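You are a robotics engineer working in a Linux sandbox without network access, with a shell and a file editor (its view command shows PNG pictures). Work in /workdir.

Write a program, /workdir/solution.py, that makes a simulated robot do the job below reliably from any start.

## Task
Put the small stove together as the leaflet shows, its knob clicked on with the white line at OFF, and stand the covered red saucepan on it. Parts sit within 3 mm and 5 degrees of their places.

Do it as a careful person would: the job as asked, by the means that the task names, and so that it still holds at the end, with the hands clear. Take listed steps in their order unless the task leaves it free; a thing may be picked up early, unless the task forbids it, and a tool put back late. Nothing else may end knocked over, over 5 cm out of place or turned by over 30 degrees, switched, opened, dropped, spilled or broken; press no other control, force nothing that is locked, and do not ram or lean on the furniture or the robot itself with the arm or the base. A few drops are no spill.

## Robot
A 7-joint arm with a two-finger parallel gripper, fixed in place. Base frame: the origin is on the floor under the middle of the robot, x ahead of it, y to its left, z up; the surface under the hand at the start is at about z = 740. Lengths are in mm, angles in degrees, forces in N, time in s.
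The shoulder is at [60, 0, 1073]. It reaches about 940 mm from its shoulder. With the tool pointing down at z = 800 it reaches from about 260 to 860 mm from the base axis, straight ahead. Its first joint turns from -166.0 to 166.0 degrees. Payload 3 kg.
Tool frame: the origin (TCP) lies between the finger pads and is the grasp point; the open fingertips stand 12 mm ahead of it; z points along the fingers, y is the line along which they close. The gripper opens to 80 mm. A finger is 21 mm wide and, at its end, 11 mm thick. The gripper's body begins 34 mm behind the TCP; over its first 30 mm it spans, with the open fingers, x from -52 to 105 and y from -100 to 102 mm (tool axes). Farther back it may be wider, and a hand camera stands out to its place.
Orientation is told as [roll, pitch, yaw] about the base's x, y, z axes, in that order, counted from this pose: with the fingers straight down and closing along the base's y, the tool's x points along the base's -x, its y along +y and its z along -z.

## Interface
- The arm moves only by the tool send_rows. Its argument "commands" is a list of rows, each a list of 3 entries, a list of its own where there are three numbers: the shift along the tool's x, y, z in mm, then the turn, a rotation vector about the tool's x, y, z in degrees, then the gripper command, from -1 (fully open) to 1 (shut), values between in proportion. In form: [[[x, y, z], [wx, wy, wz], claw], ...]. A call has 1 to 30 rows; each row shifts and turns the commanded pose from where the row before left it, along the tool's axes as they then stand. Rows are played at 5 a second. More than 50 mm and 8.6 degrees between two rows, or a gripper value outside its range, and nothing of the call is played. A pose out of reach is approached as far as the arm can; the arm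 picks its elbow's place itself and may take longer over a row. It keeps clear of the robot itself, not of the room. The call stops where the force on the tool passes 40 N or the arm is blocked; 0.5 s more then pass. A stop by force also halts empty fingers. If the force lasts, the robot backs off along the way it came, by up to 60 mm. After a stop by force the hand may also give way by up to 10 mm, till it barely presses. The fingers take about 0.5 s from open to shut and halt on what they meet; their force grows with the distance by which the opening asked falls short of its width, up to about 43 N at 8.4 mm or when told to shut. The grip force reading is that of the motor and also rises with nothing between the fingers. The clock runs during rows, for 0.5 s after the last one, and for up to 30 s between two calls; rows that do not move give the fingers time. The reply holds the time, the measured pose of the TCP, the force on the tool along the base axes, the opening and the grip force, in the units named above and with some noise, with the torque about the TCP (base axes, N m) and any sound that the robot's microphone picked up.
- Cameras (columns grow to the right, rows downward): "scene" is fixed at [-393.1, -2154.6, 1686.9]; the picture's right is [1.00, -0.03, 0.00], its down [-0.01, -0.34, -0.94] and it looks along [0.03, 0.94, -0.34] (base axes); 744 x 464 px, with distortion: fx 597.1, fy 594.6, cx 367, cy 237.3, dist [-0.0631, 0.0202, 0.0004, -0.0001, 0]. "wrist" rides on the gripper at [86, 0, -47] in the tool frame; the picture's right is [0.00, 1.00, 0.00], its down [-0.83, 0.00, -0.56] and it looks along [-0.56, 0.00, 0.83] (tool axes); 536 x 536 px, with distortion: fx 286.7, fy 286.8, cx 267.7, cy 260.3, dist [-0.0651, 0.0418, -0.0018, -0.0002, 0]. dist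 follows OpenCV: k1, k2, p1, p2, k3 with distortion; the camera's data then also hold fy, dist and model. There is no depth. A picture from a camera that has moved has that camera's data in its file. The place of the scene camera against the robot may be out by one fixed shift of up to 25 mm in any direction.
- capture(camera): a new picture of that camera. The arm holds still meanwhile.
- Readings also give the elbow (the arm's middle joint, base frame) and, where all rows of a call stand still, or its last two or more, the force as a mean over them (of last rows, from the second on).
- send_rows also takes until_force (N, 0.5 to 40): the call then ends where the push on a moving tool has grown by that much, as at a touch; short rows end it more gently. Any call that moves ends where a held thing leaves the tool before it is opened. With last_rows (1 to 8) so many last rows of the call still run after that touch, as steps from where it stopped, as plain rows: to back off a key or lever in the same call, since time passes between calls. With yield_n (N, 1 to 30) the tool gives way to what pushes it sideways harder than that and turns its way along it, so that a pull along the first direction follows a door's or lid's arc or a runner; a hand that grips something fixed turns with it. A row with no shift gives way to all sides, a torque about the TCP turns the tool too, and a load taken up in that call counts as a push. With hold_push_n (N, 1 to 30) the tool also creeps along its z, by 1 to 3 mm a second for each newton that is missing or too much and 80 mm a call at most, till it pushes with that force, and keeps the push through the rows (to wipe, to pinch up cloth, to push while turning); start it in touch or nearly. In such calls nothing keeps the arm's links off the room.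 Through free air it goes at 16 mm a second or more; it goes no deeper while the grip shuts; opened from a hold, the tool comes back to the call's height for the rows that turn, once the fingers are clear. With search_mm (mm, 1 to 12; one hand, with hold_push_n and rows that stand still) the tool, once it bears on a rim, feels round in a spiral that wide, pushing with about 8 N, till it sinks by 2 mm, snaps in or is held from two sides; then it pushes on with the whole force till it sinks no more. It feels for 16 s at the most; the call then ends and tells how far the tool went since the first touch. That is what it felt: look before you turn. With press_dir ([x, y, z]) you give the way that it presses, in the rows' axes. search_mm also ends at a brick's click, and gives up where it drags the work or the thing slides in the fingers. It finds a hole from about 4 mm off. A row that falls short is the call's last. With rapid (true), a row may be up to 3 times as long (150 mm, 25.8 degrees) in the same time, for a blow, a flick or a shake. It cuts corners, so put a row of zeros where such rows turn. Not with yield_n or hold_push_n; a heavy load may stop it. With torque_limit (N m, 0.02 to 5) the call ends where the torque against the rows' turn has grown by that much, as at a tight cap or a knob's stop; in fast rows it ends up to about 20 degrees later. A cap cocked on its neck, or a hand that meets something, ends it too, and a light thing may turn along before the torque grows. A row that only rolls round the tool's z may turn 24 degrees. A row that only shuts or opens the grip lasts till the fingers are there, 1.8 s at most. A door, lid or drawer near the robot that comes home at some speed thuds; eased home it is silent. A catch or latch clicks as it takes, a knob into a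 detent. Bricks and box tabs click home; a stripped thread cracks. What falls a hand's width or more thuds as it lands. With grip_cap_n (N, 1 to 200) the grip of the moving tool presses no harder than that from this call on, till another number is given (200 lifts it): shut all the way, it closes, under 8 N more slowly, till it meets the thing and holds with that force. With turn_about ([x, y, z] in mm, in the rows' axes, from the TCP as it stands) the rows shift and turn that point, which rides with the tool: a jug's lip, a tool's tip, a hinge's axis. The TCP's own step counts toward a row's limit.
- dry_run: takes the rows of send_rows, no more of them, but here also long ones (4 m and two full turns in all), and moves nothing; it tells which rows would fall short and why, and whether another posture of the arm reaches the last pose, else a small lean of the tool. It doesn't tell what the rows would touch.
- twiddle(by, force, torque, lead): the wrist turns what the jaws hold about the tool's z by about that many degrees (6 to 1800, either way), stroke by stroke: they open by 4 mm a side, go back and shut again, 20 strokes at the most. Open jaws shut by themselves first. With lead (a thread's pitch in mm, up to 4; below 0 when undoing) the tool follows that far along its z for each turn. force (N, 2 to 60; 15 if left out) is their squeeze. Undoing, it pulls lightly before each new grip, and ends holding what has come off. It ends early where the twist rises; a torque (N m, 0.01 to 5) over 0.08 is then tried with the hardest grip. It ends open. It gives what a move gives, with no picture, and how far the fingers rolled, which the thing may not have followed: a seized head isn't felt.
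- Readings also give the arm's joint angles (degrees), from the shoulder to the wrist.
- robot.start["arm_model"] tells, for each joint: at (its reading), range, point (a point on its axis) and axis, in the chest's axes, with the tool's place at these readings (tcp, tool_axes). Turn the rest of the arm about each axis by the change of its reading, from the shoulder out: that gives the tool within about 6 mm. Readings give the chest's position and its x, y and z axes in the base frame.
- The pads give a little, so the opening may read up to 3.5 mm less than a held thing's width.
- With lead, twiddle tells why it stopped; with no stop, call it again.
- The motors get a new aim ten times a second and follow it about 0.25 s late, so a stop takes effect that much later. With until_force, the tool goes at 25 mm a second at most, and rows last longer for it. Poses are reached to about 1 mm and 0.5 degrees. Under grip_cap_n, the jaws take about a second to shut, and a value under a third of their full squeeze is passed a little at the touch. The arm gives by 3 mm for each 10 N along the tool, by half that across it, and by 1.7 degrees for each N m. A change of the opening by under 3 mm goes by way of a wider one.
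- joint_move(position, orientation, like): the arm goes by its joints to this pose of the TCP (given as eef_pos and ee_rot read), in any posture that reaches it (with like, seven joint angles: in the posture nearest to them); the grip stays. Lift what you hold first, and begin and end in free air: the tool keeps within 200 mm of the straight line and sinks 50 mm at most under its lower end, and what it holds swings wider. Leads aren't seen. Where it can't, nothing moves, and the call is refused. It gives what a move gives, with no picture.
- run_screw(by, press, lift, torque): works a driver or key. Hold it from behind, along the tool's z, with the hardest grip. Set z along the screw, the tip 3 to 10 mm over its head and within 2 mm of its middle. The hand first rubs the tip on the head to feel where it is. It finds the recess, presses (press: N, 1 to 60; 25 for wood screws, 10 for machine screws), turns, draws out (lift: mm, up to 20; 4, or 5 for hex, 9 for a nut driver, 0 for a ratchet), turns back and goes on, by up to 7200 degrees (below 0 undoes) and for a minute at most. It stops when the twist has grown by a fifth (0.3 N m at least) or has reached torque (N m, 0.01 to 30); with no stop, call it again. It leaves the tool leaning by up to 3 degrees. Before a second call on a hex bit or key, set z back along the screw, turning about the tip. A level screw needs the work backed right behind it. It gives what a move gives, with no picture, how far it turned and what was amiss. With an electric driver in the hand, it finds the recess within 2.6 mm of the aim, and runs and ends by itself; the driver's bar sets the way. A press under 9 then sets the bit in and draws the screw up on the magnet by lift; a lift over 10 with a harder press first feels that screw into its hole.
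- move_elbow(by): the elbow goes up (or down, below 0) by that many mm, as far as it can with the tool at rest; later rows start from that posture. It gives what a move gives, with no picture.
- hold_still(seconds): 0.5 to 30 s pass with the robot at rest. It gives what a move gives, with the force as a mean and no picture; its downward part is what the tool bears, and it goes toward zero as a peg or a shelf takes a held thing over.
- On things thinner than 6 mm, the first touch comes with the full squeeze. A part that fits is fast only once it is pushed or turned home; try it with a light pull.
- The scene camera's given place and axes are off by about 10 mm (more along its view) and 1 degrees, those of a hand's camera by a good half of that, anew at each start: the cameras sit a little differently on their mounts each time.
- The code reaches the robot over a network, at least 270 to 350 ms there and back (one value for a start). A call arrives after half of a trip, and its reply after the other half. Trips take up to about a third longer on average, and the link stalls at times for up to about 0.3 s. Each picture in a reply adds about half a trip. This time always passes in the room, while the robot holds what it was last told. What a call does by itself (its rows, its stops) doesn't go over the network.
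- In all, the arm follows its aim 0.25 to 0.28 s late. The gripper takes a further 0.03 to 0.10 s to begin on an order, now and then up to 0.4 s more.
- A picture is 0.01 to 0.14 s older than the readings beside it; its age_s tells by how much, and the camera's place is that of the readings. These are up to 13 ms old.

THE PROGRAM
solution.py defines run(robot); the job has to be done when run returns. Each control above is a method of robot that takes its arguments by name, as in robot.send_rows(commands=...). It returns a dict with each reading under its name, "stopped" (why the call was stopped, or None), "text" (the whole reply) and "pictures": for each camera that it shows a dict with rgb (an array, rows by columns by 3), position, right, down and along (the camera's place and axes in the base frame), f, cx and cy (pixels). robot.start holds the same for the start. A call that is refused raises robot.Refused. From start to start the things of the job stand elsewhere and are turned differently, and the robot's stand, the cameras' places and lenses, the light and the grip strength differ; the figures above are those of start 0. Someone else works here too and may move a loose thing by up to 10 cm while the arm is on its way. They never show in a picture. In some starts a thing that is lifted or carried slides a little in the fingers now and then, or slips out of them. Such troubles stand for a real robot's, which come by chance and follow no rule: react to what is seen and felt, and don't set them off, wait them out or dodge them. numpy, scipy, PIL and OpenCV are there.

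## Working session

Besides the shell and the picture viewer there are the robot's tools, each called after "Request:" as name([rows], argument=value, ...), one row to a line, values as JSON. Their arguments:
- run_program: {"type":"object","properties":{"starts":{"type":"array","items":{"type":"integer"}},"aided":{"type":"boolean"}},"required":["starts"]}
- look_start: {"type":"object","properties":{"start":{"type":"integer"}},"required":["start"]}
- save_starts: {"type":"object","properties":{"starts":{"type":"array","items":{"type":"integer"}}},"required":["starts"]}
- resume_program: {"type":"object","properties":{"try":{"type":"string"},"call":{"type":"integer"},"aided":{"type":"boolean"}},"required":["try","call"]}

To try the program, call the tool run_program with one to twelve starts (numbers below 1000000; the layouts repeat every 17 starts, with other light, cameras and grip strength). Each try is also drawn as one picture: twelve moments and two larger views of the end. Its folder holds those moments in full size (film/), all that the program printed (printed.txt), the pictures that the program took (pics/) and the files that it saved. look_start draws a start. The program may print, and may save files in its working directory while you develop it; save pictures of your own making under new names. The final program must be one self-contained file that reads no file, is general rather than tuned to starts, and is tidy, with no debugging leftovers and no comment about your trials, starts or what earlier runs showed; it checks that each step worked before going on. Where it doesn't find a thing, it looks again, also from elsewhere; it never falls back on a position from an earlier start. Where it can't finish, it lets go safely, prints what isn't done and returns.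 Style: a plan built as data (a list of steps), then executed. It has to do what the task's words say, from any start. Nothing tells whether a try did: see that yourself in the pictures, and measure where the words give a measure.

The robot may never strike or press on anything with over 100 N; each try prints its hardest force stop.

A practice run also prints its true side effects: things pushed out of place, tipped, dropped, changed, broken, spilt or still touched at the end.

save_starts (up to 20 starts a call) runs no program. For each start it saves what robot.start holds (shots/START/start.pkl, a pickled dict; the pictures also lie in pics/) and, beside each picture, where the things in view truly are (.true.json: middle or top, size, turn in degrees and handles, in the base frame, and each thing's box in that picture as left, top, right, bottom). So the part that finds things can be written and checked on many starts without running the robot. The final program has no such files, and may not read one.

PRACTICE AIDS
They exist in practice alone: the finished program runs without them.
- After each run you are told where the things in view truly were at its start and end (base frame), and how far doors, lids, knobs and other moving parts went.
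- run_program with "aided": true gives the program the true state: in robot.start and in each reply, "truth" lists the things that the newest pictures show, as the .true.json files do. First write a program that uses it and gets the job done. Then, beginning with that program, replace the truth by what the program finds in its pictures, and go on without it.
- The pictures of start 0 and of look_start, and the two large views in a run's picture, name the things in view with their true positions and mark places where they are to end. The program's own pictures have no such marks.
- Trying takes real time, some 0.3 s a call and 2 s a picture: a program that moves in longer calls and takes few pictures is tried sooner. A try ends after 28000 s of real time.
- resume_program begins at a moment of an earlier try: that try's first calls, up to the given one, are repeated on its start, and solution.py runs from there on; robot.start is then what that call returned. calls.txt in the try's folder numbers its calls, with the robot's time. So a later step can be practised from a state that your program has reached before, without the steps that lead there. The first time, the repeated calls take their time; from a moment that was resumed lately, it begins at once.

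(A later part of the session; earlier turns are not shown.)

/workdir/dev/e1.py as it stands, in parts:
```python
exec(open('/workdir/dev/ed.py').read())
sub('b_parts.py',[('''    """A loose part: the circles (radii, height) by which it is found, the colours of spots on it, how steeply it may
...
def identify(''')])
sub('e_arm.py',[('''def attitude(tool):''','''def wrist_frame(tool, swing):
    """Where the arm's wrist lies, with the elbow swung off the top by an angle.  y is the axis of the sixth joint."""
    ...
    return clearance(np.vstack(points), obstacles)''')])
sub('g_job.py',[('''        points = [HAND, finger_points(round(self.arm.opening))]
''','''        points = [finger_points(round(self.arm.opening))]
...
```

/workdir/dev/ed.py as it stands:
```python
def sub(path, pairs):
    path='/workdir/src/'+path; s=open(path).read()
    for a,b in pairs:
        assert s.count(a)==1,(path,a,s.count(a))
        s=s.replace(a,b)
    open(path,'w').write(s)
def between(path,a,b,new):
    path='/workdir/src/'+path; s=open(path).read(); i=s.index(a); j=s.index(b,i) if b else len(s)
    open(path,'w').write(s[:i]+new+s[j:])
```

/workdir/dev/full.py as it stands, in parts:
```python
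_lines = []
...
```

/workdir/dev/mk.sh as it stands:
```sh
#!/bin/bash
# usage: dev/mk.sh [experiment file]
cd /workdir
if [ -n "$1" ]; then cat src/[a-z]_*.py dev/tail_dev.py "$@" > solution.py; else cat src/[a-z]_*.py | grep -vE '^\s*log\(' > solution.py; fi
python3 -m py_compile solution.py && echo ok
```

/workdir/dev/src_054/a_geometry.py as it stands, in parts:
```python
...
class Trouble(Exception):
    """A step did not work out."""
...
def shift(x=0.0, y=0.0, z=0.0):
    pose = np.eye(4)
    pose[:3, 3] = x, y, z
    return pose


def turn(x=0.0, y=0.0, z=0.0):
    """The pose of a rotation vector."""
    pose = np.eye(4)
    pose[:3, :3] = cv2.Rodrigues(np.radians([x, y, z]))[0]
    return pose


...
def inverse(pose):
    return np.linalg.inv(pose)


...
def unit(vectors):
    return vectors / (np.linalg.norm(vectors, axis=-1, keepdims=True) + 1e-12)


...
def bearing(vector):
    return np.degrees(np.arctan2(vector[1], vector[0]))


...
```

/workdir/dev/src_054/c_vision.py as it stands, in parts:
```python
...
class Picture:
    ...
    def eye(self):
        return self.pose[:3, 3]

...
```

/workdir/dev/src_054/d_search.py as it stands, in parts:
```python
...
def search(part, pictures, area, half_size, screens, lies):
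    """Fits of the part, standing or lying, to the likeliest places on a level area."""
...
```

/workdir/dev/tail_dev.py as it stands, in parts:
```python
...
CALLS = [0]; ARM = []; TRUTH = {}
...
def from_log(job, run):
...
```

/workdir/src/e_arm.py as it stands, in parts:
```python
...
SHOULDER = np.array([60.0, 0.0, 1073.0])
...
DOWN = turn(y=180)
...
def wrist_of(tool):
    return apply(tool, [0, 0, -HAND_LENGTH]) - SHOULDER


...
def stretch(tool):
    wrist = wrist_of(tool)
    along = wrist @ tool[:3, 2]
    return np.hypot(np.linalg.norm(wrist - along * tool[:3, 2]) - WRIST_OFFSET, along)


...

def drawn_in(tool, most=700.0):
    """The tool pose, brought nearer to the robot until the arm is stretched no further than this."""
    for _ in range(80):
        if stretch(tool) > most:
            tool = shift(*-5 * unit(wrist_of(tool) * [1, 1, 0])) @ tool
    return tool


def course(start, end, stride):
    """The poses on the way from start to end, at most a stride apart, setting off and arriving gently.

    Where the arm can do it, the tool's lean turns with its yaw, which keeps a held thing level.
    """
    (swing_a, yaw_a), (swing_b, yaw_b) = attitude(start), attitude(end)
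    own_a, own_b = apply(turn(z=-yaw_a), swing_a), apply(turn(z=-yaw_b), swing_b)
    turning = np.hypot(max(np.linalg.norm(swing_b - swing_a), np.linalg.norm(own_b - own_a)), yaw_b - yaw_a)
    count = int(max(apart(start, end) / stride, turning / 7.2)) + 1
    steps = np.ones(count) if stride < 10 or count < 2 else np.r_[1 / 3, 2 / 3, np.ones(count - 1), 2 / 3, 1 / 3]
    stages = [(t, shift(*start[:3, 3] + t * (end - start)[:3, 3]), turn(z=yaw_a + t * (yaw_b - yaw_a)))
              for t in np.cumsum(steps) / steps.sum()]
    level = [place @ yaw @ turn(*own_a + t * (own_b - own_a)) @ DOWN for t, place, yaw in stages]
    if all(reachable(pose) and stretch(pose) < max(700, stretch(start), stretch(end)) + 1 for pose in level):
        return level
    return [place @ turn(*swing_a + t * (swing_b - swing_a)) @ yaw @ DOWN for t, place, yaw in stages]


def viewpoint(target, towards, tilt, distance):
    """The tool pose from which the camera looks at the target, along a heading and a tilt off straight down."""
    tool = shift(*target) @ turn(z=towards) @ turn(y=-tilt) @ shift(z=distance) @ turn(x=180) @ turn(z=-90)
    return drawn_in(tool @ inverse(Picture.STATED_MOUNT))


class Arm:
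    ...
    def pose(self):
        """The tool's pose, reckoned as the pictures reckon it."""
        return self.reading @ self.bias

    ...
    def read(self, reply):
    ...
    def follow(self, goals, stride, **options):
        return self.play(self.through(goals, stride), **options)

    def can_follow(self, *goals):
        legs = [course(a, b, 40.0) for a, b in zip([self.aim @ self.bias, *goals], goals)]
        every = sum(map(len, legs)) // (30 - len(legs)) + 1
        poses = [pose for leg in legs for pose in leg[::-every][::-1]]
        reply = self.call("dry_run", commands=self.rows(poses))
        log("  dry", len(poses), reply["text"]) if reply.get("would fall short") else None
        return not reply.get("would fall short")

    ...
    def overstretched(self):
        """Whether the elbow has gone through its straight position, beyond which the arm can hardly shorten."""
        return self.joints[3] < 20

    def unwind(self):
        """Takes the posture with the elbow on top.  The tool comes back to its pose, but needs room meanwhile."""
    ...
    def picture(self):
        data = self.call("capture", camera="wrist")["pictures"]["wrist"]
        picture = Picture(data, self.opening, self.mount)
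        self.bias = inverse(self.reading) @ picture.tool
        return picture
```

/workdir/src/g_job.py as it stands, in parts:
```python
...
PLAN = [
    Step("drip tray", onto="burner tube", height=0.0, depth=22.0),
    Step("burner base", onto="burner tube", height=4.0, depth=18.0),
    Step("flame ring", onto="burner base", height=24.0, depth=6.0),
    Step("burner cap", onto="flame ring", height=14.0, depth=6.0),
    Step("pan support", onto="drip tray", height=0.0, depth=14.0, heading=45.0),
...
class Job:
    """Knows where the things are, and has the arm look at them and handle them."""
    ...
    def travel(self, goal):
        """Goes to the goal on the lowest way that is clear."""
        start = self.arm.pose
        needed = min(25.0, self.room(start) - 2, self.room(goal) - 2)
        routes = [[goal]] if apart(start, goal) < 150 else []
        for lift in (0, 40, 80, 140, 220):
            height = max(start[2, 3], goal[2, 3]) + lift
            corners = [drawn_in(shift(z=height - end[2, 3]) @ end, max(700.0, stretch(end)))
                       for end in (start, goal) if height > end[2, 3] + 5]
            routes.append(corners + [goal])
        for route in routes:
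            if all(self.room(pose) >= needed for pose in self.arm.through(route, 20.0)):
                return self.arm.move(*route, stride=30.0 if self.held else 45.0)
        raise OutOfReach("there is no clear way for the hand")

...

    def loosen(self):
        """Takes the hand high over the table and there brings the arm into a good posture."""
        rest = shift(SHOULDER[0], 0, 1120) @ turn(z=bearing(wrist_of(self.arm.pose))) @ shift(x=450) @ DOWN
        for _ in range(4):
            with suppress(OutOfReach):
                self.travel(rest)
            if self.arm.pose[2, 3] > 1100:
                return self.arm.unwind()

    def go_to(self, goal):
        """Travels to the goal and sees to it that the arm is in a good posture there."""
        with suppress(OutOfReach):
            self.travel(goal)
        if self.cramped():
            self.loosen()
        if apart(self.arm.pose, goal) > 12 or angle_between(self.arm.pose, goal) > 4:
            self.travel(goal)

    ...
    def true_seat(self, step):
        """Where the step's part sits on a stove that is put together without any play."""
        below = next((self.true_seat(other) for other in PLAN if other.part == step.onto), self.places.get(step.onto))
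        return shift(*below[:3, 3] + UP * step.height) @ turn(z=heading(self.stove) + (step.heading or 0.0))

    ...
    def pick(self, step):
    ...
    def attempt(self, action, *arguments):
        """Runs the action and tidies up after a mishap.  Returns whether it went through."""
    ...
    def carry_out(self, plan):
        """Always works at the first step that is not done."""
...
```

Request:
resume_program(try="054_start1722", call=175)

```text
start 1722: the program ran to its end; ended at 410 s after 48 calls; force stops 0; side effects: none; picture: runs/064_start1722/film.png
truly, at the start (base frame, mm): small steel stove middle [418.0, 506.0, 794.0], turned -48.0 degrees; drip tray middle [196.0, 627.0, 753.0], turned 132.0 degrees; burner base middle [684.0, 277.0, 761.0], turned 132.0 degrees; brass flame ring middle [765.0, 319.0, 756.0], turned 6.0 degrees; small pan support middle [256.0, 814.0, 778.0], turned 142.0 degrees; red saucepan middle [533.0, 251.0, 787.0], turned -48.0 degrees; red saucepan lid middle [623.0, 405.0, 764.0], turned 132.0 degrees; stove knob middle [445.0, 723.0, 760.0], turned 108.0 degrees
truly, at the end (base frame, mm): small steel stove middle [418.0, 506.0, 794.0], turned -48.0 degrees; drip tray middle [429.0, 531.0, 828.0], turned 53.0 degrees; burner base middle [429.0, 530.0, 840.0], turned 159.0 degrees; brass flame ring middle [430.0, 530.0, 859.0], turned -72.0 degrees; burner cap middle [34.0, 751.0, 752.0], turned -14.0 degrees; small pan support middle [256.0, 814.0, 778.0], turned 142.0 degrees; red saucepan middle [533.0, 251.0, 787.0], turned -48.0 degrees; red saucepan lid middle [623.0, 405.0, 764.0], turned 132.0 degrees; stove knob middle [445.0, 723.0, 760.0], turned 108.0 degrees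; blue tea towel middle [311.0, 1061.0, 758.0]
[-8.1, 9.8, 109.4] [98.1, 63.0, -9.9, 24.1, -1.8, 100.2, -17.3] [28.5, 318.1, 1145.8] 719.5 None
hover 357.6 [24.0, 762.4, 889.4] [-8.5, 10.2, 109.4] [100.1, 60.0, -9.5, 51.0, -2.6, 77.0, -14.6] [13.8, 312.1, 1159.4] 703.6 None
corner 361.2 [25.8, 759.1, 1034.3] [-8.2, 9.7, 109.5] [98.3, 60.6, -9.3, 28.5, -2.5, 98.2, -17.2] [24.9, 314.1, 1155.6] 719.3 None
elbow 362.3 [25.9, 759.2, 1034.2] [-8.2, 9.7, 109.5] [98.2, 61.5, -9.3, 26.8, -2.4, 99.0, -17.2] [28.7, 313.4, 1154.2] 719.4 None
hover 365.9 [24.8, 761.7, 891.5] [-8.2, 9.7, 109.5] [98.7, 59.0, -6.9, 52.3, -4.6, 76.3, -14.0] [21.2, 312.5, 1166.7] 701.3 None
corner 369.2 [24.4, 760.1, 1024.4] [-8.5, 10.1, 109.4] [97.5, 61.9, -6.1, 27.4, -5.5, 98.2, -16.4] [29.1, 313.3, 1151.8] 719.3 None
elbow 370.3 [24.5, 760.1, 1024.9] [-8.5, 10.0, 109.4] [97.4, 62.8, -6.1, 25.6, -5.5, 99.0, -16.5] [27.9, 316.7, 1143.5] 719.0 None
hover 373.8 [25.4, 760.6, 888.6] [-8.2, 10.0, 109.9] [100.0, 59.0, -9.2, 52.9, -2.6, 75.9, -15.2] [19.6, 312.6, 1163.8] 700.9 None
corner 377.3 [25.7, 759.0, 1032.4] [-8.2, 9.8, 109.4] [97.9, 61.7, -8.4, 26.8, -3.2, 99.0, -17.0] [30.2, 318.6, 1148.5] 719.2 None
elbow 378.4 [25.7, 759.0, 1032.4] [-8.2, 9.8, 109.4] [97.9, 61.7, -8.4, 26.8, -3.2, 99.0, -17.0] [30.2, 318.6, 1148.5] 719.2 None
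hover 381.9 [23.8, 762.3, 889.1] [-8.2, 9.9, 109.4] [101.1, 59.9, -11.5, 51.6, -0.5, 76.5, -15.3] [16.0, 311.1, 1159.1] 702.7 None
corner 385.2 [25.5, 758.5, 1033.6] [-8.6, 10.0, 109.4] [98.4, 62.2, -10.2, 25.7, -2.1, 99.7, -17.3] [29.5, 316.5, 1148.0] 719.3 None
hover 388.7 [23.3, 761.4, 889.9] [-8.2, 9.9, 109.4] [101.3, 59.5, -11.7, 52.2, -0.4, 76.3, -15.4] [13.2, 311.7, 1163.3] 701.9 None
corner 392.4 [24.3, 757.0, 1040.8] [-8.2, 9.9, 109.9] [98.6, 61.5, -10.7, 26.0, -1.3, 100.0, -17.9] [29.7, 315.9, 1155.2] 719.5 None
elbow 393.5 [24.3, 757.0, 1040.8] [-8.2, 9.8, 109.9] [98.6, 61.5, -10.7, 26.0, -1.3, 100.0, -17.9] [29.7, 315.9, 1155.2] 719.1 None
hover 397.0 [25.4, 764.7, 889.4] [-8.1, 10.1, 109.4] [100.5, 61.1, -11.0, 49.2, -0.8, 77.8, -15.4] [17.3, 313.5, 1153.7] 705.8 None
None
home 400.8 [26.5, 761.3, 827.7] [-8.5, 9.8, 109.3] [100.4, 64.2, -10.4, 52.7, -1.3, 70.9, -14.2] [17.2, 316.4, 1136.7] 701.0 None
None
down 404.9 [31.1, 750.3, 781.8] [-8.5, 9.8, 109.3] [100.3, 65.3, -9.9, 57.7, -1.8, 64.8, -13.7] [17.7, 318.3, 1132.9] 693.3 None
None
up 408.5 [33.7, 749.7, 827.7] [-8.1, 10.1, 109.8] [101.3, 60.6, -11.8, 59.7, -0.3, 68.0, -15.7] [18.0, 310.7, 1158.0] 689.9 None
[True, True, True, True]

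cpu 1
```

```bash
cd /workdir; cat > dev/x55.py <<'E'
ATTEMPTS = 4
def _run(robot):
    job = Job(robot); arm = job.arm
    from_log(job, "057_start1722")
    for s in PLAN[:3]: job.places[s.part] = job.true_seat(s)
    arm.picture()
    home = arm.pose
    R = np.eye(4); R[:3, :3] = Rotation.from_euler('xyz', [-8.3, 9.9, 109.7], degrees=True).as_matrix() @ DOWN[:3, :3]
    hover = shift(24, 762, 889) @ R
    rng = np.random.default_rng(1); seen = []
    for k in range(30):
        top = shift(z=rng.uniform(0, 45)) @ shift(24, 762, 998) @ R
        start = shift(z=top[2, 3] - home[2, 3]) @ home
        if k % 3: arm.read(robot.move_elbow(by=-rng.uniform(10, 70))); arm.aim = arm.reading
        arm.follow([top, hover], 45.0)
        seen.append((round(stretch(top)), round(arm.joints[2]), round(arm.joints[3])))
        if arm.joints[3] < 22: break
        arm.follow([top, start], 45.0)
    print(seen, arm.joints, CALLS)
    if arm.joints[3] < 22:
        print(arm.follow([shift(0, 0, -60) @ hover], 15.0), arm.joints)
        print([arm.can_follow(goal) for goal in (shift(z=60) @ arm.pose, shift(0, -100, 100) @ arm.pose, shift(400, 400, 1100) @ DOWN)])
        try: job.carry_out(PLAN[:4])
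        except Trouble as t: print("Stopped", t)
    print("\n".join(l[:330] for l in _lines[:4]))
E
dev/mk.sh dev/full.py dev/x55.py
```

```text
ok
```

Request:
resume_program(try="054_start1722", call=160)

```text
start 1722: the program ran to its end; ended at 563 s after 81 calls; force stops 0; side effects: none; picture: runs/065_start1722/film.png
truly, at the start (base frame, mm): small steel stove middle [418.0, 506.0, 794.0], turned -48.0 degrees; drip tray middle [196.0, 627.0, 753.0], turned 132.0 degrees; burner base middle [684.0, 277.0, 761.0], turned 132.0 degrees; brass flame ring middle [765.0, 319.0, 756.0], turned 6.0 degrees; small pan support middle [256.0, 814.0, 778.0], turned 142.0 degrees; red saucepan middle [533.0, 251.0, 787.0], turned -48.0 degrees; red saucepan lid middle [623.0, 405.0, 764.0], turned 132.0 degrees; stove knob middle [445.0, 723.0, 760.0], turned 108.0 degrees
truly, at the end (base frame, mm): small steel stove middle [418.0, 506.0, 794.0], turned -48.0 degrees; drip tray middle [429.0, 531.0, 828.0], turned 53.0 degrees; burner base middle [429.0, 530.0, 840.0], turned 159.0 degrees; brass flame ring middle [430.0, 530.0, 859.0], turned -72.0 degrees; small pan support middle [256.0, 814.0, 778.0], turned 142.0 degrees; red saucepan middle [533.0, 251.0, 787.0], turned -48.0 degrees; red saucepan lid middle [623.0, 405.0, 764.0], turned 132.0 degrees; stove knob middle [445.0, 723.0, 760.0], turned 108.0 degrees; white work board middle [408.0, 510.0, 743.0], turned -48.0 degrees; leaflet middle [628.0, 786.0, 873.0], turned -41.0 degrees
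[(720, 13, 50), (724, -24, 27), (724, -24, 24), (719, -16, 51), (723, -43, 31), (720, -24, 52), (722, -12, 52), (720, -24, 53), (723, -41, 25), (719, -26, 51), (716, -43, 49), (717, -55, 49), (722, -54, 26), (717, -43, 50), (725, -71, 24), (722, -4, 52), (720, -10, 52), (716, -57, 49), (720, -40, 50), (716, -60, 47), (722, -78, 25), (724, -78, 27), (715, -74, 48), (719, -65, 49), (721, -27, 51), (723, -53, 27), (717, -53, 50), (720, -29, 51), (720, -46, 51), (716, -62, 47)] [106.8, 55.5, -76.0, 86.4, 48.3, 89.2, -33.2] [143]

cpu 1
```

```bash
cd /workdir; cat > dev/x53.py <<'E'
def _run(robot):
    job = Job(robot); arm = job.arm
    for by in (-60, -45):
        r = robot.move_elbow(by=by); print(r["joint angles"], r["elbow"], r["eef_pos"])
    robot.hold_still(seconds=3)
E
dev/mk.sh dev/full.py dev/x53.py
```

```text
ok
```

Request:
resume_program(try="054_start1722", call=175)

```text
start 1722: the program ran to its end; ended at 341 s after 3 calls; force stops 0; side effects: none; picture: runs/066_start1722/film.png
truly, at the start (base frame, mm): small steel stove middle [418.0, 506.0, 794.0], turned -48.0 degrees; drip tray middle [196.0, 627.0, 753.0], turned 132.0 degrees; burner base middle [684.0, 277.0, 761.0], turned 132.0 degrees; brass flame ring middle [765.0, 319.0, 756.0], turned 6.0 degrees; small pan support middle [256.0, 814.0, 778.0], turned 142.0 degrees; red saucepan middle [533.0, 251.0, 787.0], turned -48.0 degrees; red saucepan lid middle [623.0, 405.0, 764.0], turned 132.0 degrees; stove knob middle [445.0, 723.0, 760.0], turned 108.0 degrees
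truly, at the end (base frame, mm): small steel stove middle [418.0, 506.0, 794.0], turned -48.0 degrees; drip tray middle [429.0, 531.0, 828.0], turned 53.0 degrees; burner base middle [429.0, 530.0, 840.0], turned 159.0 degrees; brass flame ring middle [430.0, 530.0, 859.0], turned -72.0 degrees; burner cap middle [34.0, 751.0, 752.0], turned -14.0 degrees; small pan support middle [256.0, 814.0, 778.0], turned 142.0 degrees; red saucepan middle [533.0, 251.0, 787.0], turned -48.0 degrees; red saucepan lid middle [623.0, 405.0, 764.0], turned 132.0 degrees; stove knob middle [445.0, 723.0, 760.0], turned 108.0 degrees; blue tea towel middle [311.0, 1061.0, 758.0]
[65.1, 78.2, 64.4, 56.0, -72.6, 87.1, 6.4] [125.3, 319.1, 1103.6] [33.2, 749.7, 827.9]
[61.9, 92.4, 89.7, 55.7, -98.8, 99.3, 7.1] [136.2, 316.4, 1060.9] [32.9, 749.6, 827.6]
cpu 1
```

```bash
cd /workdir; python3 - <<'E'
import cv2,glob,numpy as np
F=sorted(glob.glob('runs/066_start1722/film/*'))
a=[cv2.imread(f) for f in ['runs/054_start1722/film/07_337s.png',F[-1]]]
h,w=a[0].shape[:2]
c=[cv2.resize(x[int(.18*h):int(.5*h),int(.45*w):int(.78*w)],(740,450),interpolation=cv2.INTER_CUBIC) for x in a]
cv2.imwrite('dev/cmp.png',np.hstack(c))
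E
```

```text
(no output)
```

View /workdir/dev/cmp.png

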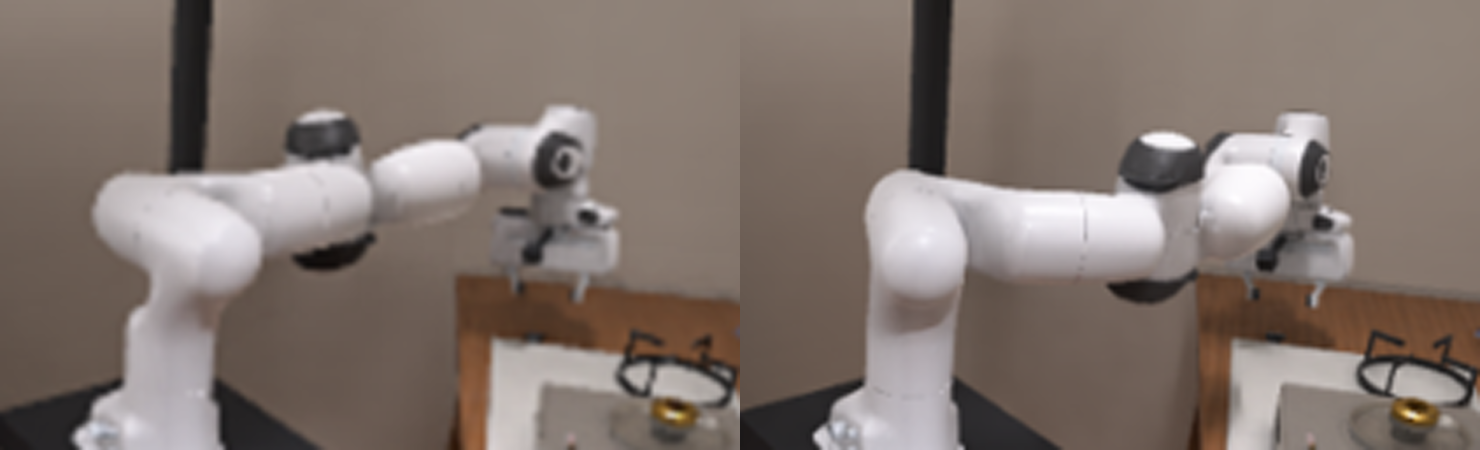

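```bash
cd /workdir; cat > dev/x55.py <<'E'
ATTEMPTS = 4
def _run(robot):
    job = Job(robot); arm = job.arm
    from_log(job, "057_start1722")
    for s in PLAN[:3]: job.places[s.part] = job.true_seat(s)
    arm.picture()
    home = arm.pose
    hover = shift(-8, 12, 62) @ home
    rng = np.random.default_rng(1); seen = []
    arm.follow([shift(z=130) @ hover], 30.0)
    for k in range(14):
        out = unit(wrist_of(arm.pose))
        arm.follow([shift(*out * (722 - stretch(arm.pose) + rng.uniform(0, 12))) @ arm.pose], rng.choice([3.0, 45.0]))
        a = round(arm.joints[3]); arm.aim = arm.reading
        if k % 2:
            angles = Rotation.from_matrix((arm.reading @ DOWN)[:3, :3]).as_euler("xyz", degrees=True)
            like = list(arm.joints); like[3] = 12; like[1] += 8; like[5] += 8
            try: arm.read(robot.joint_move(position=(arm.reading[:3, 3] - rng.uniform(0, 3) * out).tolist(), orientation=angles.tolist(), like=like)); arm.aim = arm.reading
            except robot.Refused as e: print(e)
        b = round(arm.joints[3])
        arm.follow([shift(*-out * 7) @ arm.pose], rng.choice([0.3, 1.0, 8.0]))
        seen.append((a, b, round(arm.joints[3])))
        if arm.joints[3] < 20: break
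    print(seen, arm.joints, CALLS)
    if arm.joints[3] < 22:
        print(arm.follow([hover, shift(0, 0, -60) @ hover], 15.0), arm.joints, arm.pose[:3, 3])
        print([arm.can_follow(goal) for goal in (shift(z=60) @ arm.pose, shift(0, -100, 100) @ arm.pose, shift(400, 400, 1100) @ DOWN)])
        try: job.carry_out(PLAN[:4])
        except Trouble as t: print("Stopped", t)
    print("\n".join(l[:330] for l in _lines[:4]))
E
dev/mk.sh dev/full.py dev/x55.py
```

```text
ok
```

Request:
resume_program(try="054_start1722", call=175)

```text
start 1722: the program ran to its end; ended at 424 s after 49 calls; force stops 0; side effects: none; picture: runs/067_start1722/film.png
truly, at the start (base frame, mm): small steel stove middle [418.0, 506.0, 794.0], turned -48.0 degrees; drip tray middle [196.0, 627.0, 753.0], turned 132.0 degrees; burner base middle [684.0, 277.0, 761.0], turned 132.0 degrees; brass flame ring middle [765.0, 319.0, 756.0], turned 6.0 degrees; small pan support middle [256.0, 814.0, 778.0], turned 142.0 degrees; red saucepan middle [533.0, 251.0, 787.0], turned -48.0 degrees; red saucepan lid middle [623.0, 405.0, 764.0], turned 132.0 degrees; stove knob middle [445.0, 723.0, 760.0], turned 108.0 degrees
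truly, at the end (base frame, mm): small steel stove middle [418.0, 506.0, 794.0], turned -48.0 degrees; drip tray middle [429.0, 531.0, 828.0], turned 53.0 degrees; burner base middle [429.0, 530.0, 840.0], turned 159.0 degrees; brass flame ring middle [430.0, 530.0, 859.0], turned -72.0 degrees; burner cap middle [430.0, 530.0, 871.0], turned -34.0 degrees; small pan support middle [256.0, 814.0, 778.0], turned 142.0 degrees; red saucepan middle [533.0, 251.0, 787.0], turned -48.0 degrees; red saucepan lid middle [623.0, 405.0, 764.0], turned 132.0 degrees; stove knob middle [445.0, 723.0, 760.0], turned 108.0 degrees; white work board middle [408.0, 510.0, 743.0], turned -48.0 degrees; leaflet middle [628.0, 786.0, 873.0], turned -41.0 degrees
[(29, 29, 43), (29, 22, 9)] [94.8, 72.1, 11.2, 9.3, -21.6, 106.1, -15.5] [69]
None [93.9, 77.8, 29.6, 6.2, -39.5, 104.7, -14.7] [ 24.6  757.58 973.5 ]
[True, False, False]
#72   dry 7 would fall short: row 1, 2, 3, 4, 5, 6, 7 (row 1: joint 4 at its end (1 is at the shoulder); short by 7.0 mm and 0.0 degrees; another posture of the arm reaches the last pose)
#73   dry 19 would fall short: row 1, 2, 3, 4, 5, 6, 7, 9, 17, 18 (row 1: joint 4 at its end (1 is at the shoulder); short by 8.0 mm and 1.0 degrees; another posture of the arm reaches the last pose)
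#73 STEP burner cap 1
#75 grasp burner cap 2.67 (31.8 754.0 762.0|-16.4 0.1 110.1) 32.4 True
cpu 22
```

```bash
cd /workdir; cut -c1-200 runs/067_start1722/log.txt | head -12; sed -n 6,16p runs/067_start1722/arm.txt | cut -c1-330; head -20 runs/067_start1722/calls.txt | tr '\n' ';'; grep -n -A14 "^175 " runs/067_start1722/calls.txt | tr '\n' ';'
```

```text
#72   dry 7 would fall short: row 1, 2, 3, 4, 5, 6, 7 (row 1: joint 4 at its end (1 is at the shoulder); short by 7.0 mm and 0.0 degrees; another posture of the arm reaches the last pose)
#73   dry 19 would fall short: row 1, 2, 3, 4, 5, 6, 7, 9, 17, 18 (row 1: joint 4 at its end (1 is at the shoulder); short by 8.0 mm and 1.0 degrees; another posture of the arm reaches the last pose)
#73 STEP burner cap 1
#75 grasp burner cap 2.67 (31.8 754.0 762.0|-16.4 0.1 110.1) 32.4 True
#81   unwound [93.3, 42.5, 4.8, 47.1, -13.7, 100.7, -14.9]
#83   measure burner cap 1 [s0.92 c1.00 n53] (-0.4 -0.0 0.0|0.8 -0.2 -0.0) 22.4
#85   measure burner cap 2 [s0.83 c1.00 n132] (-0.1 0.1 0.1|0.2 0.1 -0.0) 22.2
#85   wrist room 40.0
#88     settle (-0.1 0.3 0.4|0.3 0.1 -0.0)
#89   at grasp False (-0.6 0.1 0.1|0.3 0.1 -0.0)
#90   measure burner cap 3 [s0.73 c0.99 n252] (0.4 -0.9 0.7|-1.1 -0.2 0.0) 23.2
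#91   gripped 30.7 [-0.6 -0.5 -0.7] (-0.3 -0.6 -0.2|-0.5 -0.1 -0.1)
#70 20r [24.7, 758.4, 973.6] [-8.2, 10.0, 109.0] F[-0.2, 0.8, -0.6] w79.8 q[93.9, 77.8, 29.6, 6.2, -39.5, 104.7, -14.7] out of reach, approached as far as the arm can: row 5 (row 5: joint 4 at its end (1 is at the shoulder); short by 7.0 mm and 0.0 degrees)
#74 1r [25.1, 758.4, 972.8] [-8.2, 10.0, 109.0] F[0.1, -0.4, 0.1] w79.8 q[93.9, 77.9, 29.5, 6.1, -39.5, 104.7, -14.8] 
#76 5r [26.2, 762.2, 889.9] [-8.0, 11.5, 110.0] F[0.0, 0.4, -0.5] w79.8 q[93.8, 84.3, 28.5, 6.4, -38.9, 99.2, -14.9] 
#77 18r [26.0, 759.3, 913.0] [-8.1, 11.6, 110.0] F[0.5, 0.8, 0.8] w79.8 q[93.7, 83.4, 40.5, 5.2, -50.9, 101.9, -15.1] out of reach, approached as far as the arm can: row 2 (row 2: joint 4 at its end (1 is at the shoulder); short by 12.0 mm and 0.0 degrees)
#78 17r [25.6, 754.8, 947.0] [-8.0, 12.4, 110.1] F[-0.3, -0.6, 1.5] w79.8 q[92.4, 80.7, 57.8, 7.0, -67.9, 105.8, -14.7] out of reach, approached as far as the arm can: row 3 (row 3: joint 4 at its end (1 is at the shoulder); short by 37.0 mm and 0.0 degrees)
#79 16r [27.1, 747.9, 982.2] [-8.0, 12.4, 110.1] F[-0.2, 0.4, -0.2] w79.8 q[92.9, 78.7, 67.3, 5.4, -77.5, 109.2, -15.7] out of reach, approached as far as the arm can: row 3 (row 3: joint 4 at its end (1 is at the shoulder); short by 36.0 mm and 0.0 degrees)
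#80 16r [31.3, 708.6, 1120.1] [-7.6, 12.6, 109.7] F[0.1, -0.7, 0.4] w79.8 q[91.9, 67.5, 78.6, 6.6, -87.6, 121.5, -16.9] out of reach, approached as far as the arm can: row 8 (row 8: joint 4 at its end (1 is at the shoulder); short by 12.0 mm and 1.0 degrees)
#82 10r [26.3, 761.5, 889.2] [-7.8, 11.8, 109.8] F[0.0, 0.7, -0.1] w79.8 q[93.9, 62.1, 2.7, 46.4, -13.0, 81.3, -12.1] 
#84 10r [25.7, 760.0, 815.6] [-8.2, 10.9, 110.2] F[0.7, -0.3, -1.6] w79.8 q[93.7, 66.1, 2.8, 50.0, -13.9, 72.9, -10.8] 
#86 1r [25.6, 760.1, 815.6] [-8.2, 10.9, 110.2] F[0.8, 0.9, 0.1] w49.9 q[93.7, 66.1, 2.8, 50.0, -13.9, 72.8, -10.7] 
#87 7r [24.7, 760.1, 785.4] [-8.6, 10.7, 110.1] F[-0.1, -0.9, 0.4] w49.9 q[93.9, 69.2, 2.6, 48.9, -14.3, 70.6, -10.1] 
1 0.9 s send_rows;2 2.7 s send_rows;3 3.0 s dry_run;4 6.7 s send_rows;5 7.0 s capture;6 7.4 s dry_run;7 11.1 s send_rows;8 11.3 s capture;9 11.8 s dry_run;10 15.3 s send_rows;11 15.6 s capture;12 16.9 s dry_run;13 22.1 s send_rows;14 22.4 s capture;15 22.9 s dry_run;16 26.3 s send_rows;17 26.6 s capture;18 27.1 s dry_run;19 30.2 s send_rows;20 30.5 s capture;175:175 333.2 s send_rows;176-176 333.5 s capture;177-177 336.5 s send_rows;178-178 337.5 s send_rows;179-179 338.5 s send_rows;180-180 339.7 s send_rows;181-181 341.0 s joint_move;182-182 341.9 s send_rows;183-183 343.8 s send_rows;184-184 344.1 s dry_run;185-185 344.4 s dry_run;186-186 344.8 s dry_run;187-187 361.9 s send_rows;188-188 363.3 s dry_run;189-189 365.2 s send_rows;
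```

```bash
cd /workdir; python3 - <<'E'
exec(open('dev/ed.py').read())
between('e_arm.py','def drawn_in(','def course(','''def within_stretch(tool, most, least=0.0):
    """The tool pose, moved level towards or away from the robot until the arm's stretch is within the limits."""
    for _ in range(8):
        excess = stretch(tool) - np.clip(stretch(tool), least, most)
        tool = shift(*-excess * unit(wrist_of(tool) * [1, 1, 0])) @ tool
    return tool


''')
sub('e_arm.py',[('drawn_in(tool @ inverse(Picture.STATED_MOUNT))','within_stretch(tool @ inverse(Picture.STATED_MOUNT), 698.0)')])
sub('g_job.py',[('drawn_in(shift(z=height','within_stretch(shift(z=height')])
between('g_job.py','    def loosen(self):','    def go_to(','''    def loosen(self):
        """Takes the hand high over the table and there brings the arm into a good posture.

        An overstretched arm can only get there along an arc, at its full length.
        """
        arm, start = self.arm, self.arm.pose
        if arm.overstretched():
            lifts = np.linspace(0, 1120 - start[2, 3], 9)[1:]
            arm.follow([within_stretch(shift(z=lift) @ start, 712.0, 712.0) for lift in lifts], 45.0)
        if not arm.overstretched():
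            with suppress(OutOfReach):
                self.travel(shift(SHOULDER[0], 0, 1120) @ turn(z=bearing(wrist_of(start))) @ shift(x=450) @ DOWN)
        if arm.pose[2, 3] > 1100:
            arm.unwind()

''')
E
cat > dev/x55.py <<'E'
ATTEMPTS = 4
def lock(robot, arm):
    rng = np.random.default_rng(1); seen = []
    for k in range(14):
        out = unit(wrist_of(arm.pose))
        arm.follow([shift(*out * (722 - stretch(arm.pose) + rng.uniform(0, 12))) @ arm.pose], rng.choice([3.0, 45.0]))
        a = round(arm.joints[3]); arm.aim = arm.reading
        angles = Rotation.from_matrix((arm.reading @ DOWN)[:3, :3]).as_euler("xyz", degrees=True)
        like = list(arm.joints); like[3] = 12; like[1] += 8; like[5] += 8
        try: arm.read(robot.joint_move(position=(arm.reading[:3, 3] - rng.uniform(0, 3) * out).tolist(), orientation=angles.tolist(), like=like)); arm.aim = arm.reading
        except robot.Refused as e: print(e)
        b = round(arm.joints[3])
        arm.follow([shift(*-out * 7) @ arm.pose], rng.choice([0.3, 1.0, 8.0]))
        seen.append((a, b, round(arm.joints[3])))
        if arm.joints[3] < 20: break
    print(seen, arm.joints, CALLS)
def _run(robot):
    job = Job(robot); arm = job.arm
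    from_log(job, "057_start1722")
    for s in PLAN[:3]: job.places[s.part] = job.true_seat(s)
    arm.picture()
    home = arm.pose
    hover = shift(-8, 12, 62) @ home
    arm.follow([shift(z=130) @ hover], 30.0)
    lock(robot, arm)
    arm.follow([within_stretch(shift(z=-h) @ arm.pose, 709, 709) for h in range(30, 240, 30)], 45.0); print("low", arm.joints, arm.pose[:3, 3], CALLS)
    def fail(): raise Trouble("test")
    job.attempt(fail); print("after", arm.joints, CALLS)
    job.pick(PLAN[3])
    arm.follow([shift(z=130) @ hover], 30.0)
    lock(robot, arm)
    arm.follow([within_stretch(shift(z=-h) @ arm.pose, 709, 709) for h in range(30, 150, 30)], 45.0); print("low", arm.joints, arm.pose[:3, 3], CALLS)
    try: job.carry_out(PLAN[:4])
    except Trouble as t: print("Stopped", t)
    print("\n".join(l[:130] for l in _lines if re.search("unwound|SETB|seated|held", l)))
E
dev/mk.sh dev/full.py dev/x55.py
```

```text
ok
```

Request:
resume_program(try="054_start1722", call=175)

```text
start 1722: the program ran to its end; ended at 468 s after 84 calls; force stops 0; side effects: none; picture: runs/068_start1722/film.png
truly, at the start (base frame, mm): small steel stove middle [418.0, 506.0, 794.0], turned -48.0 degrees; drip tray middle [196.0, 627.0, 753.0], turned 132.0 degrees; burner base middle [684.0, 277.0, 761.0], turned 132.0 degrees; brass flame ring middle [765.0, 319.0, 756.0], turned 6.0 degrees; small pan support middle [256.0, 814.0, 778.0], turned 142.0 degrees; red saucepan middle [533.0, 251.0, 787.0], turned -48.0 degrees; red saucepan lid middle [623.0, 405.0, 764.0], turned 132.0 degrees; stove knob middle [445.0, 723.0, 760.0], turned 108.0 degrees
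truly, at the end (base frame, mm): small steel stove middle [418.0, 506.0, 794.0], turned -48.0 degrees; drip tray middle [429.0, 531.0, 828.0], turned 53.0 degrees; burner base middle [429.0, 530.0, 840.0], turned 159.0 degrees; brass flame ring middle [430.0, 530.0, 859.0], turned -72.0 degrees; burner cap middle [431.0, 530.0, 871.0], turned -94.0 degrees; small pan support middle [256.0, 814.0, 778.0], turned 142.0 degrees; red saucepan middle [533.0, 251.0, 787.0], turned -48.0 degrees; red saucepan lid middle [623.0, 405.0, 764.0], turned 132.0 degrees; stove knob middle [445.0, 723.0, 760.0], turned 108.0 degrees; white work board middle [408.0, 510.0, 743.0], turned -48.0 degrees; leaflet middle [628.0, 786.0, 873.0], turned -41.0 degrees
[(30, 24, 43), (25, 21, 9)] [94.4, 72.5, 16.8, 8.8, -26.9, 106.8, -15.1] [70]
low [94.3, 89.9, 15.4, 8.0, -25.9, 90.3, -12.6] [ 23.49 766.48 808.  ] [71]
Setback: test.
after [77.4, 13.8, -18.1, 114.3, 0.7, 52.4, 87.6] [84]
[(27, 22, 42), (28, 20, 8)] [95.1, 73.0, 8.4, 8.0, -18.8, 106.8, -16.3] [105]
low [94.9, 82.9, 8.1, 7.6, -18.4, 97.2, -14.7] [ 23.62 767.64 895.55] [106]
Setback: there is no room to put the burner cap down.
#71 SETBACK test
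#74   unwound [94.8, 47.1, 2.7, 39.5, -12.5, 101.3, -14.8]
#98   held burner cap [s0.71 c0.98 n65] (0.3 0.6 -0.2|-0.3 -0.8 0.0)
#126 SETBACK there is no room to put the burner cap down
#128   unwound [92.9, 45.5, 6.6, 42.6, -15.0, 100.2, -14.0]
#132   held burner cap [s0.82 c0.92 n65] (0.2 0.6 -0.2|-0.0 -0.5 0.0)
#135   held burner cap [s0.88 c0.90 n65] (0.3 0.4 -0.1|0.0 -0.6 0.0)
#137   held burner cap [s0.75 c0.87 n65] (0.2 0.7 -0.2|-0.1 -0.6 0.0)
#146   seated (-0.2 -1.2 0.2|-0.4 -0.0 -119.9)
cpu 19
```

```bash
cd /workdir; dev/mk.sh; grep -n "log(" solution.py; grep -n "drawn_in" solution.py; awk 'length>120' solution.py | wc -l; md5sum solution.py; cp solution.py dev/final_069.py; rm -rf dev/src_069; cp -r src dev/src_069; cat dev/check.py
```

```text
ok
0
f0cd42b20c83d5459ea41f0b6768b9b0  solution.py
"""usage: check.py < file with pasted 'start N' and 'truly, at the end' lines"""
import re,sys,numpy as np
R=lambda a:np.array([[np.cos(np.radians(a)),-np.sin(np.radians(a))],[np.sin(np.radians(a)),np.cos(np.radians(a))]])
W=lambda a,p:(a+p/2)%p-p/2
for line in sys.stdin:
    v=line.split()
    if not v: continue
    n=v[0]; v=[float(x) for x in v[1:]]
    sx,sy,yaw=v[:3]; F=lambda x,y:np.array([sx,sy])+R(yaw+90)@(25+x,10+y)
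    o=[]; i=3
    for name,back,x,y,hd,per in (("tray",0,0,0,0,0),("base",0,0,0,0,0),("ring",0,0,0,0,0),("support",0,0,0,0,90),("pan",57.2,0,0,160,360),("lid",0,0,0,0,0),("knob",0,-123,-82,0,360)):
        p=np.array(v[i:i+2]); i+=2; t=0
        if per: t=v[i]; i+=1
        o.append(f"{name} {np.linalg.norm(p-back*R(t)[:,0]-F(x,y)):.1f}"+(f"/{W(t-yaw-hd,per):.0f}d" if per else ""))
    print(n," | ".join(o))
```

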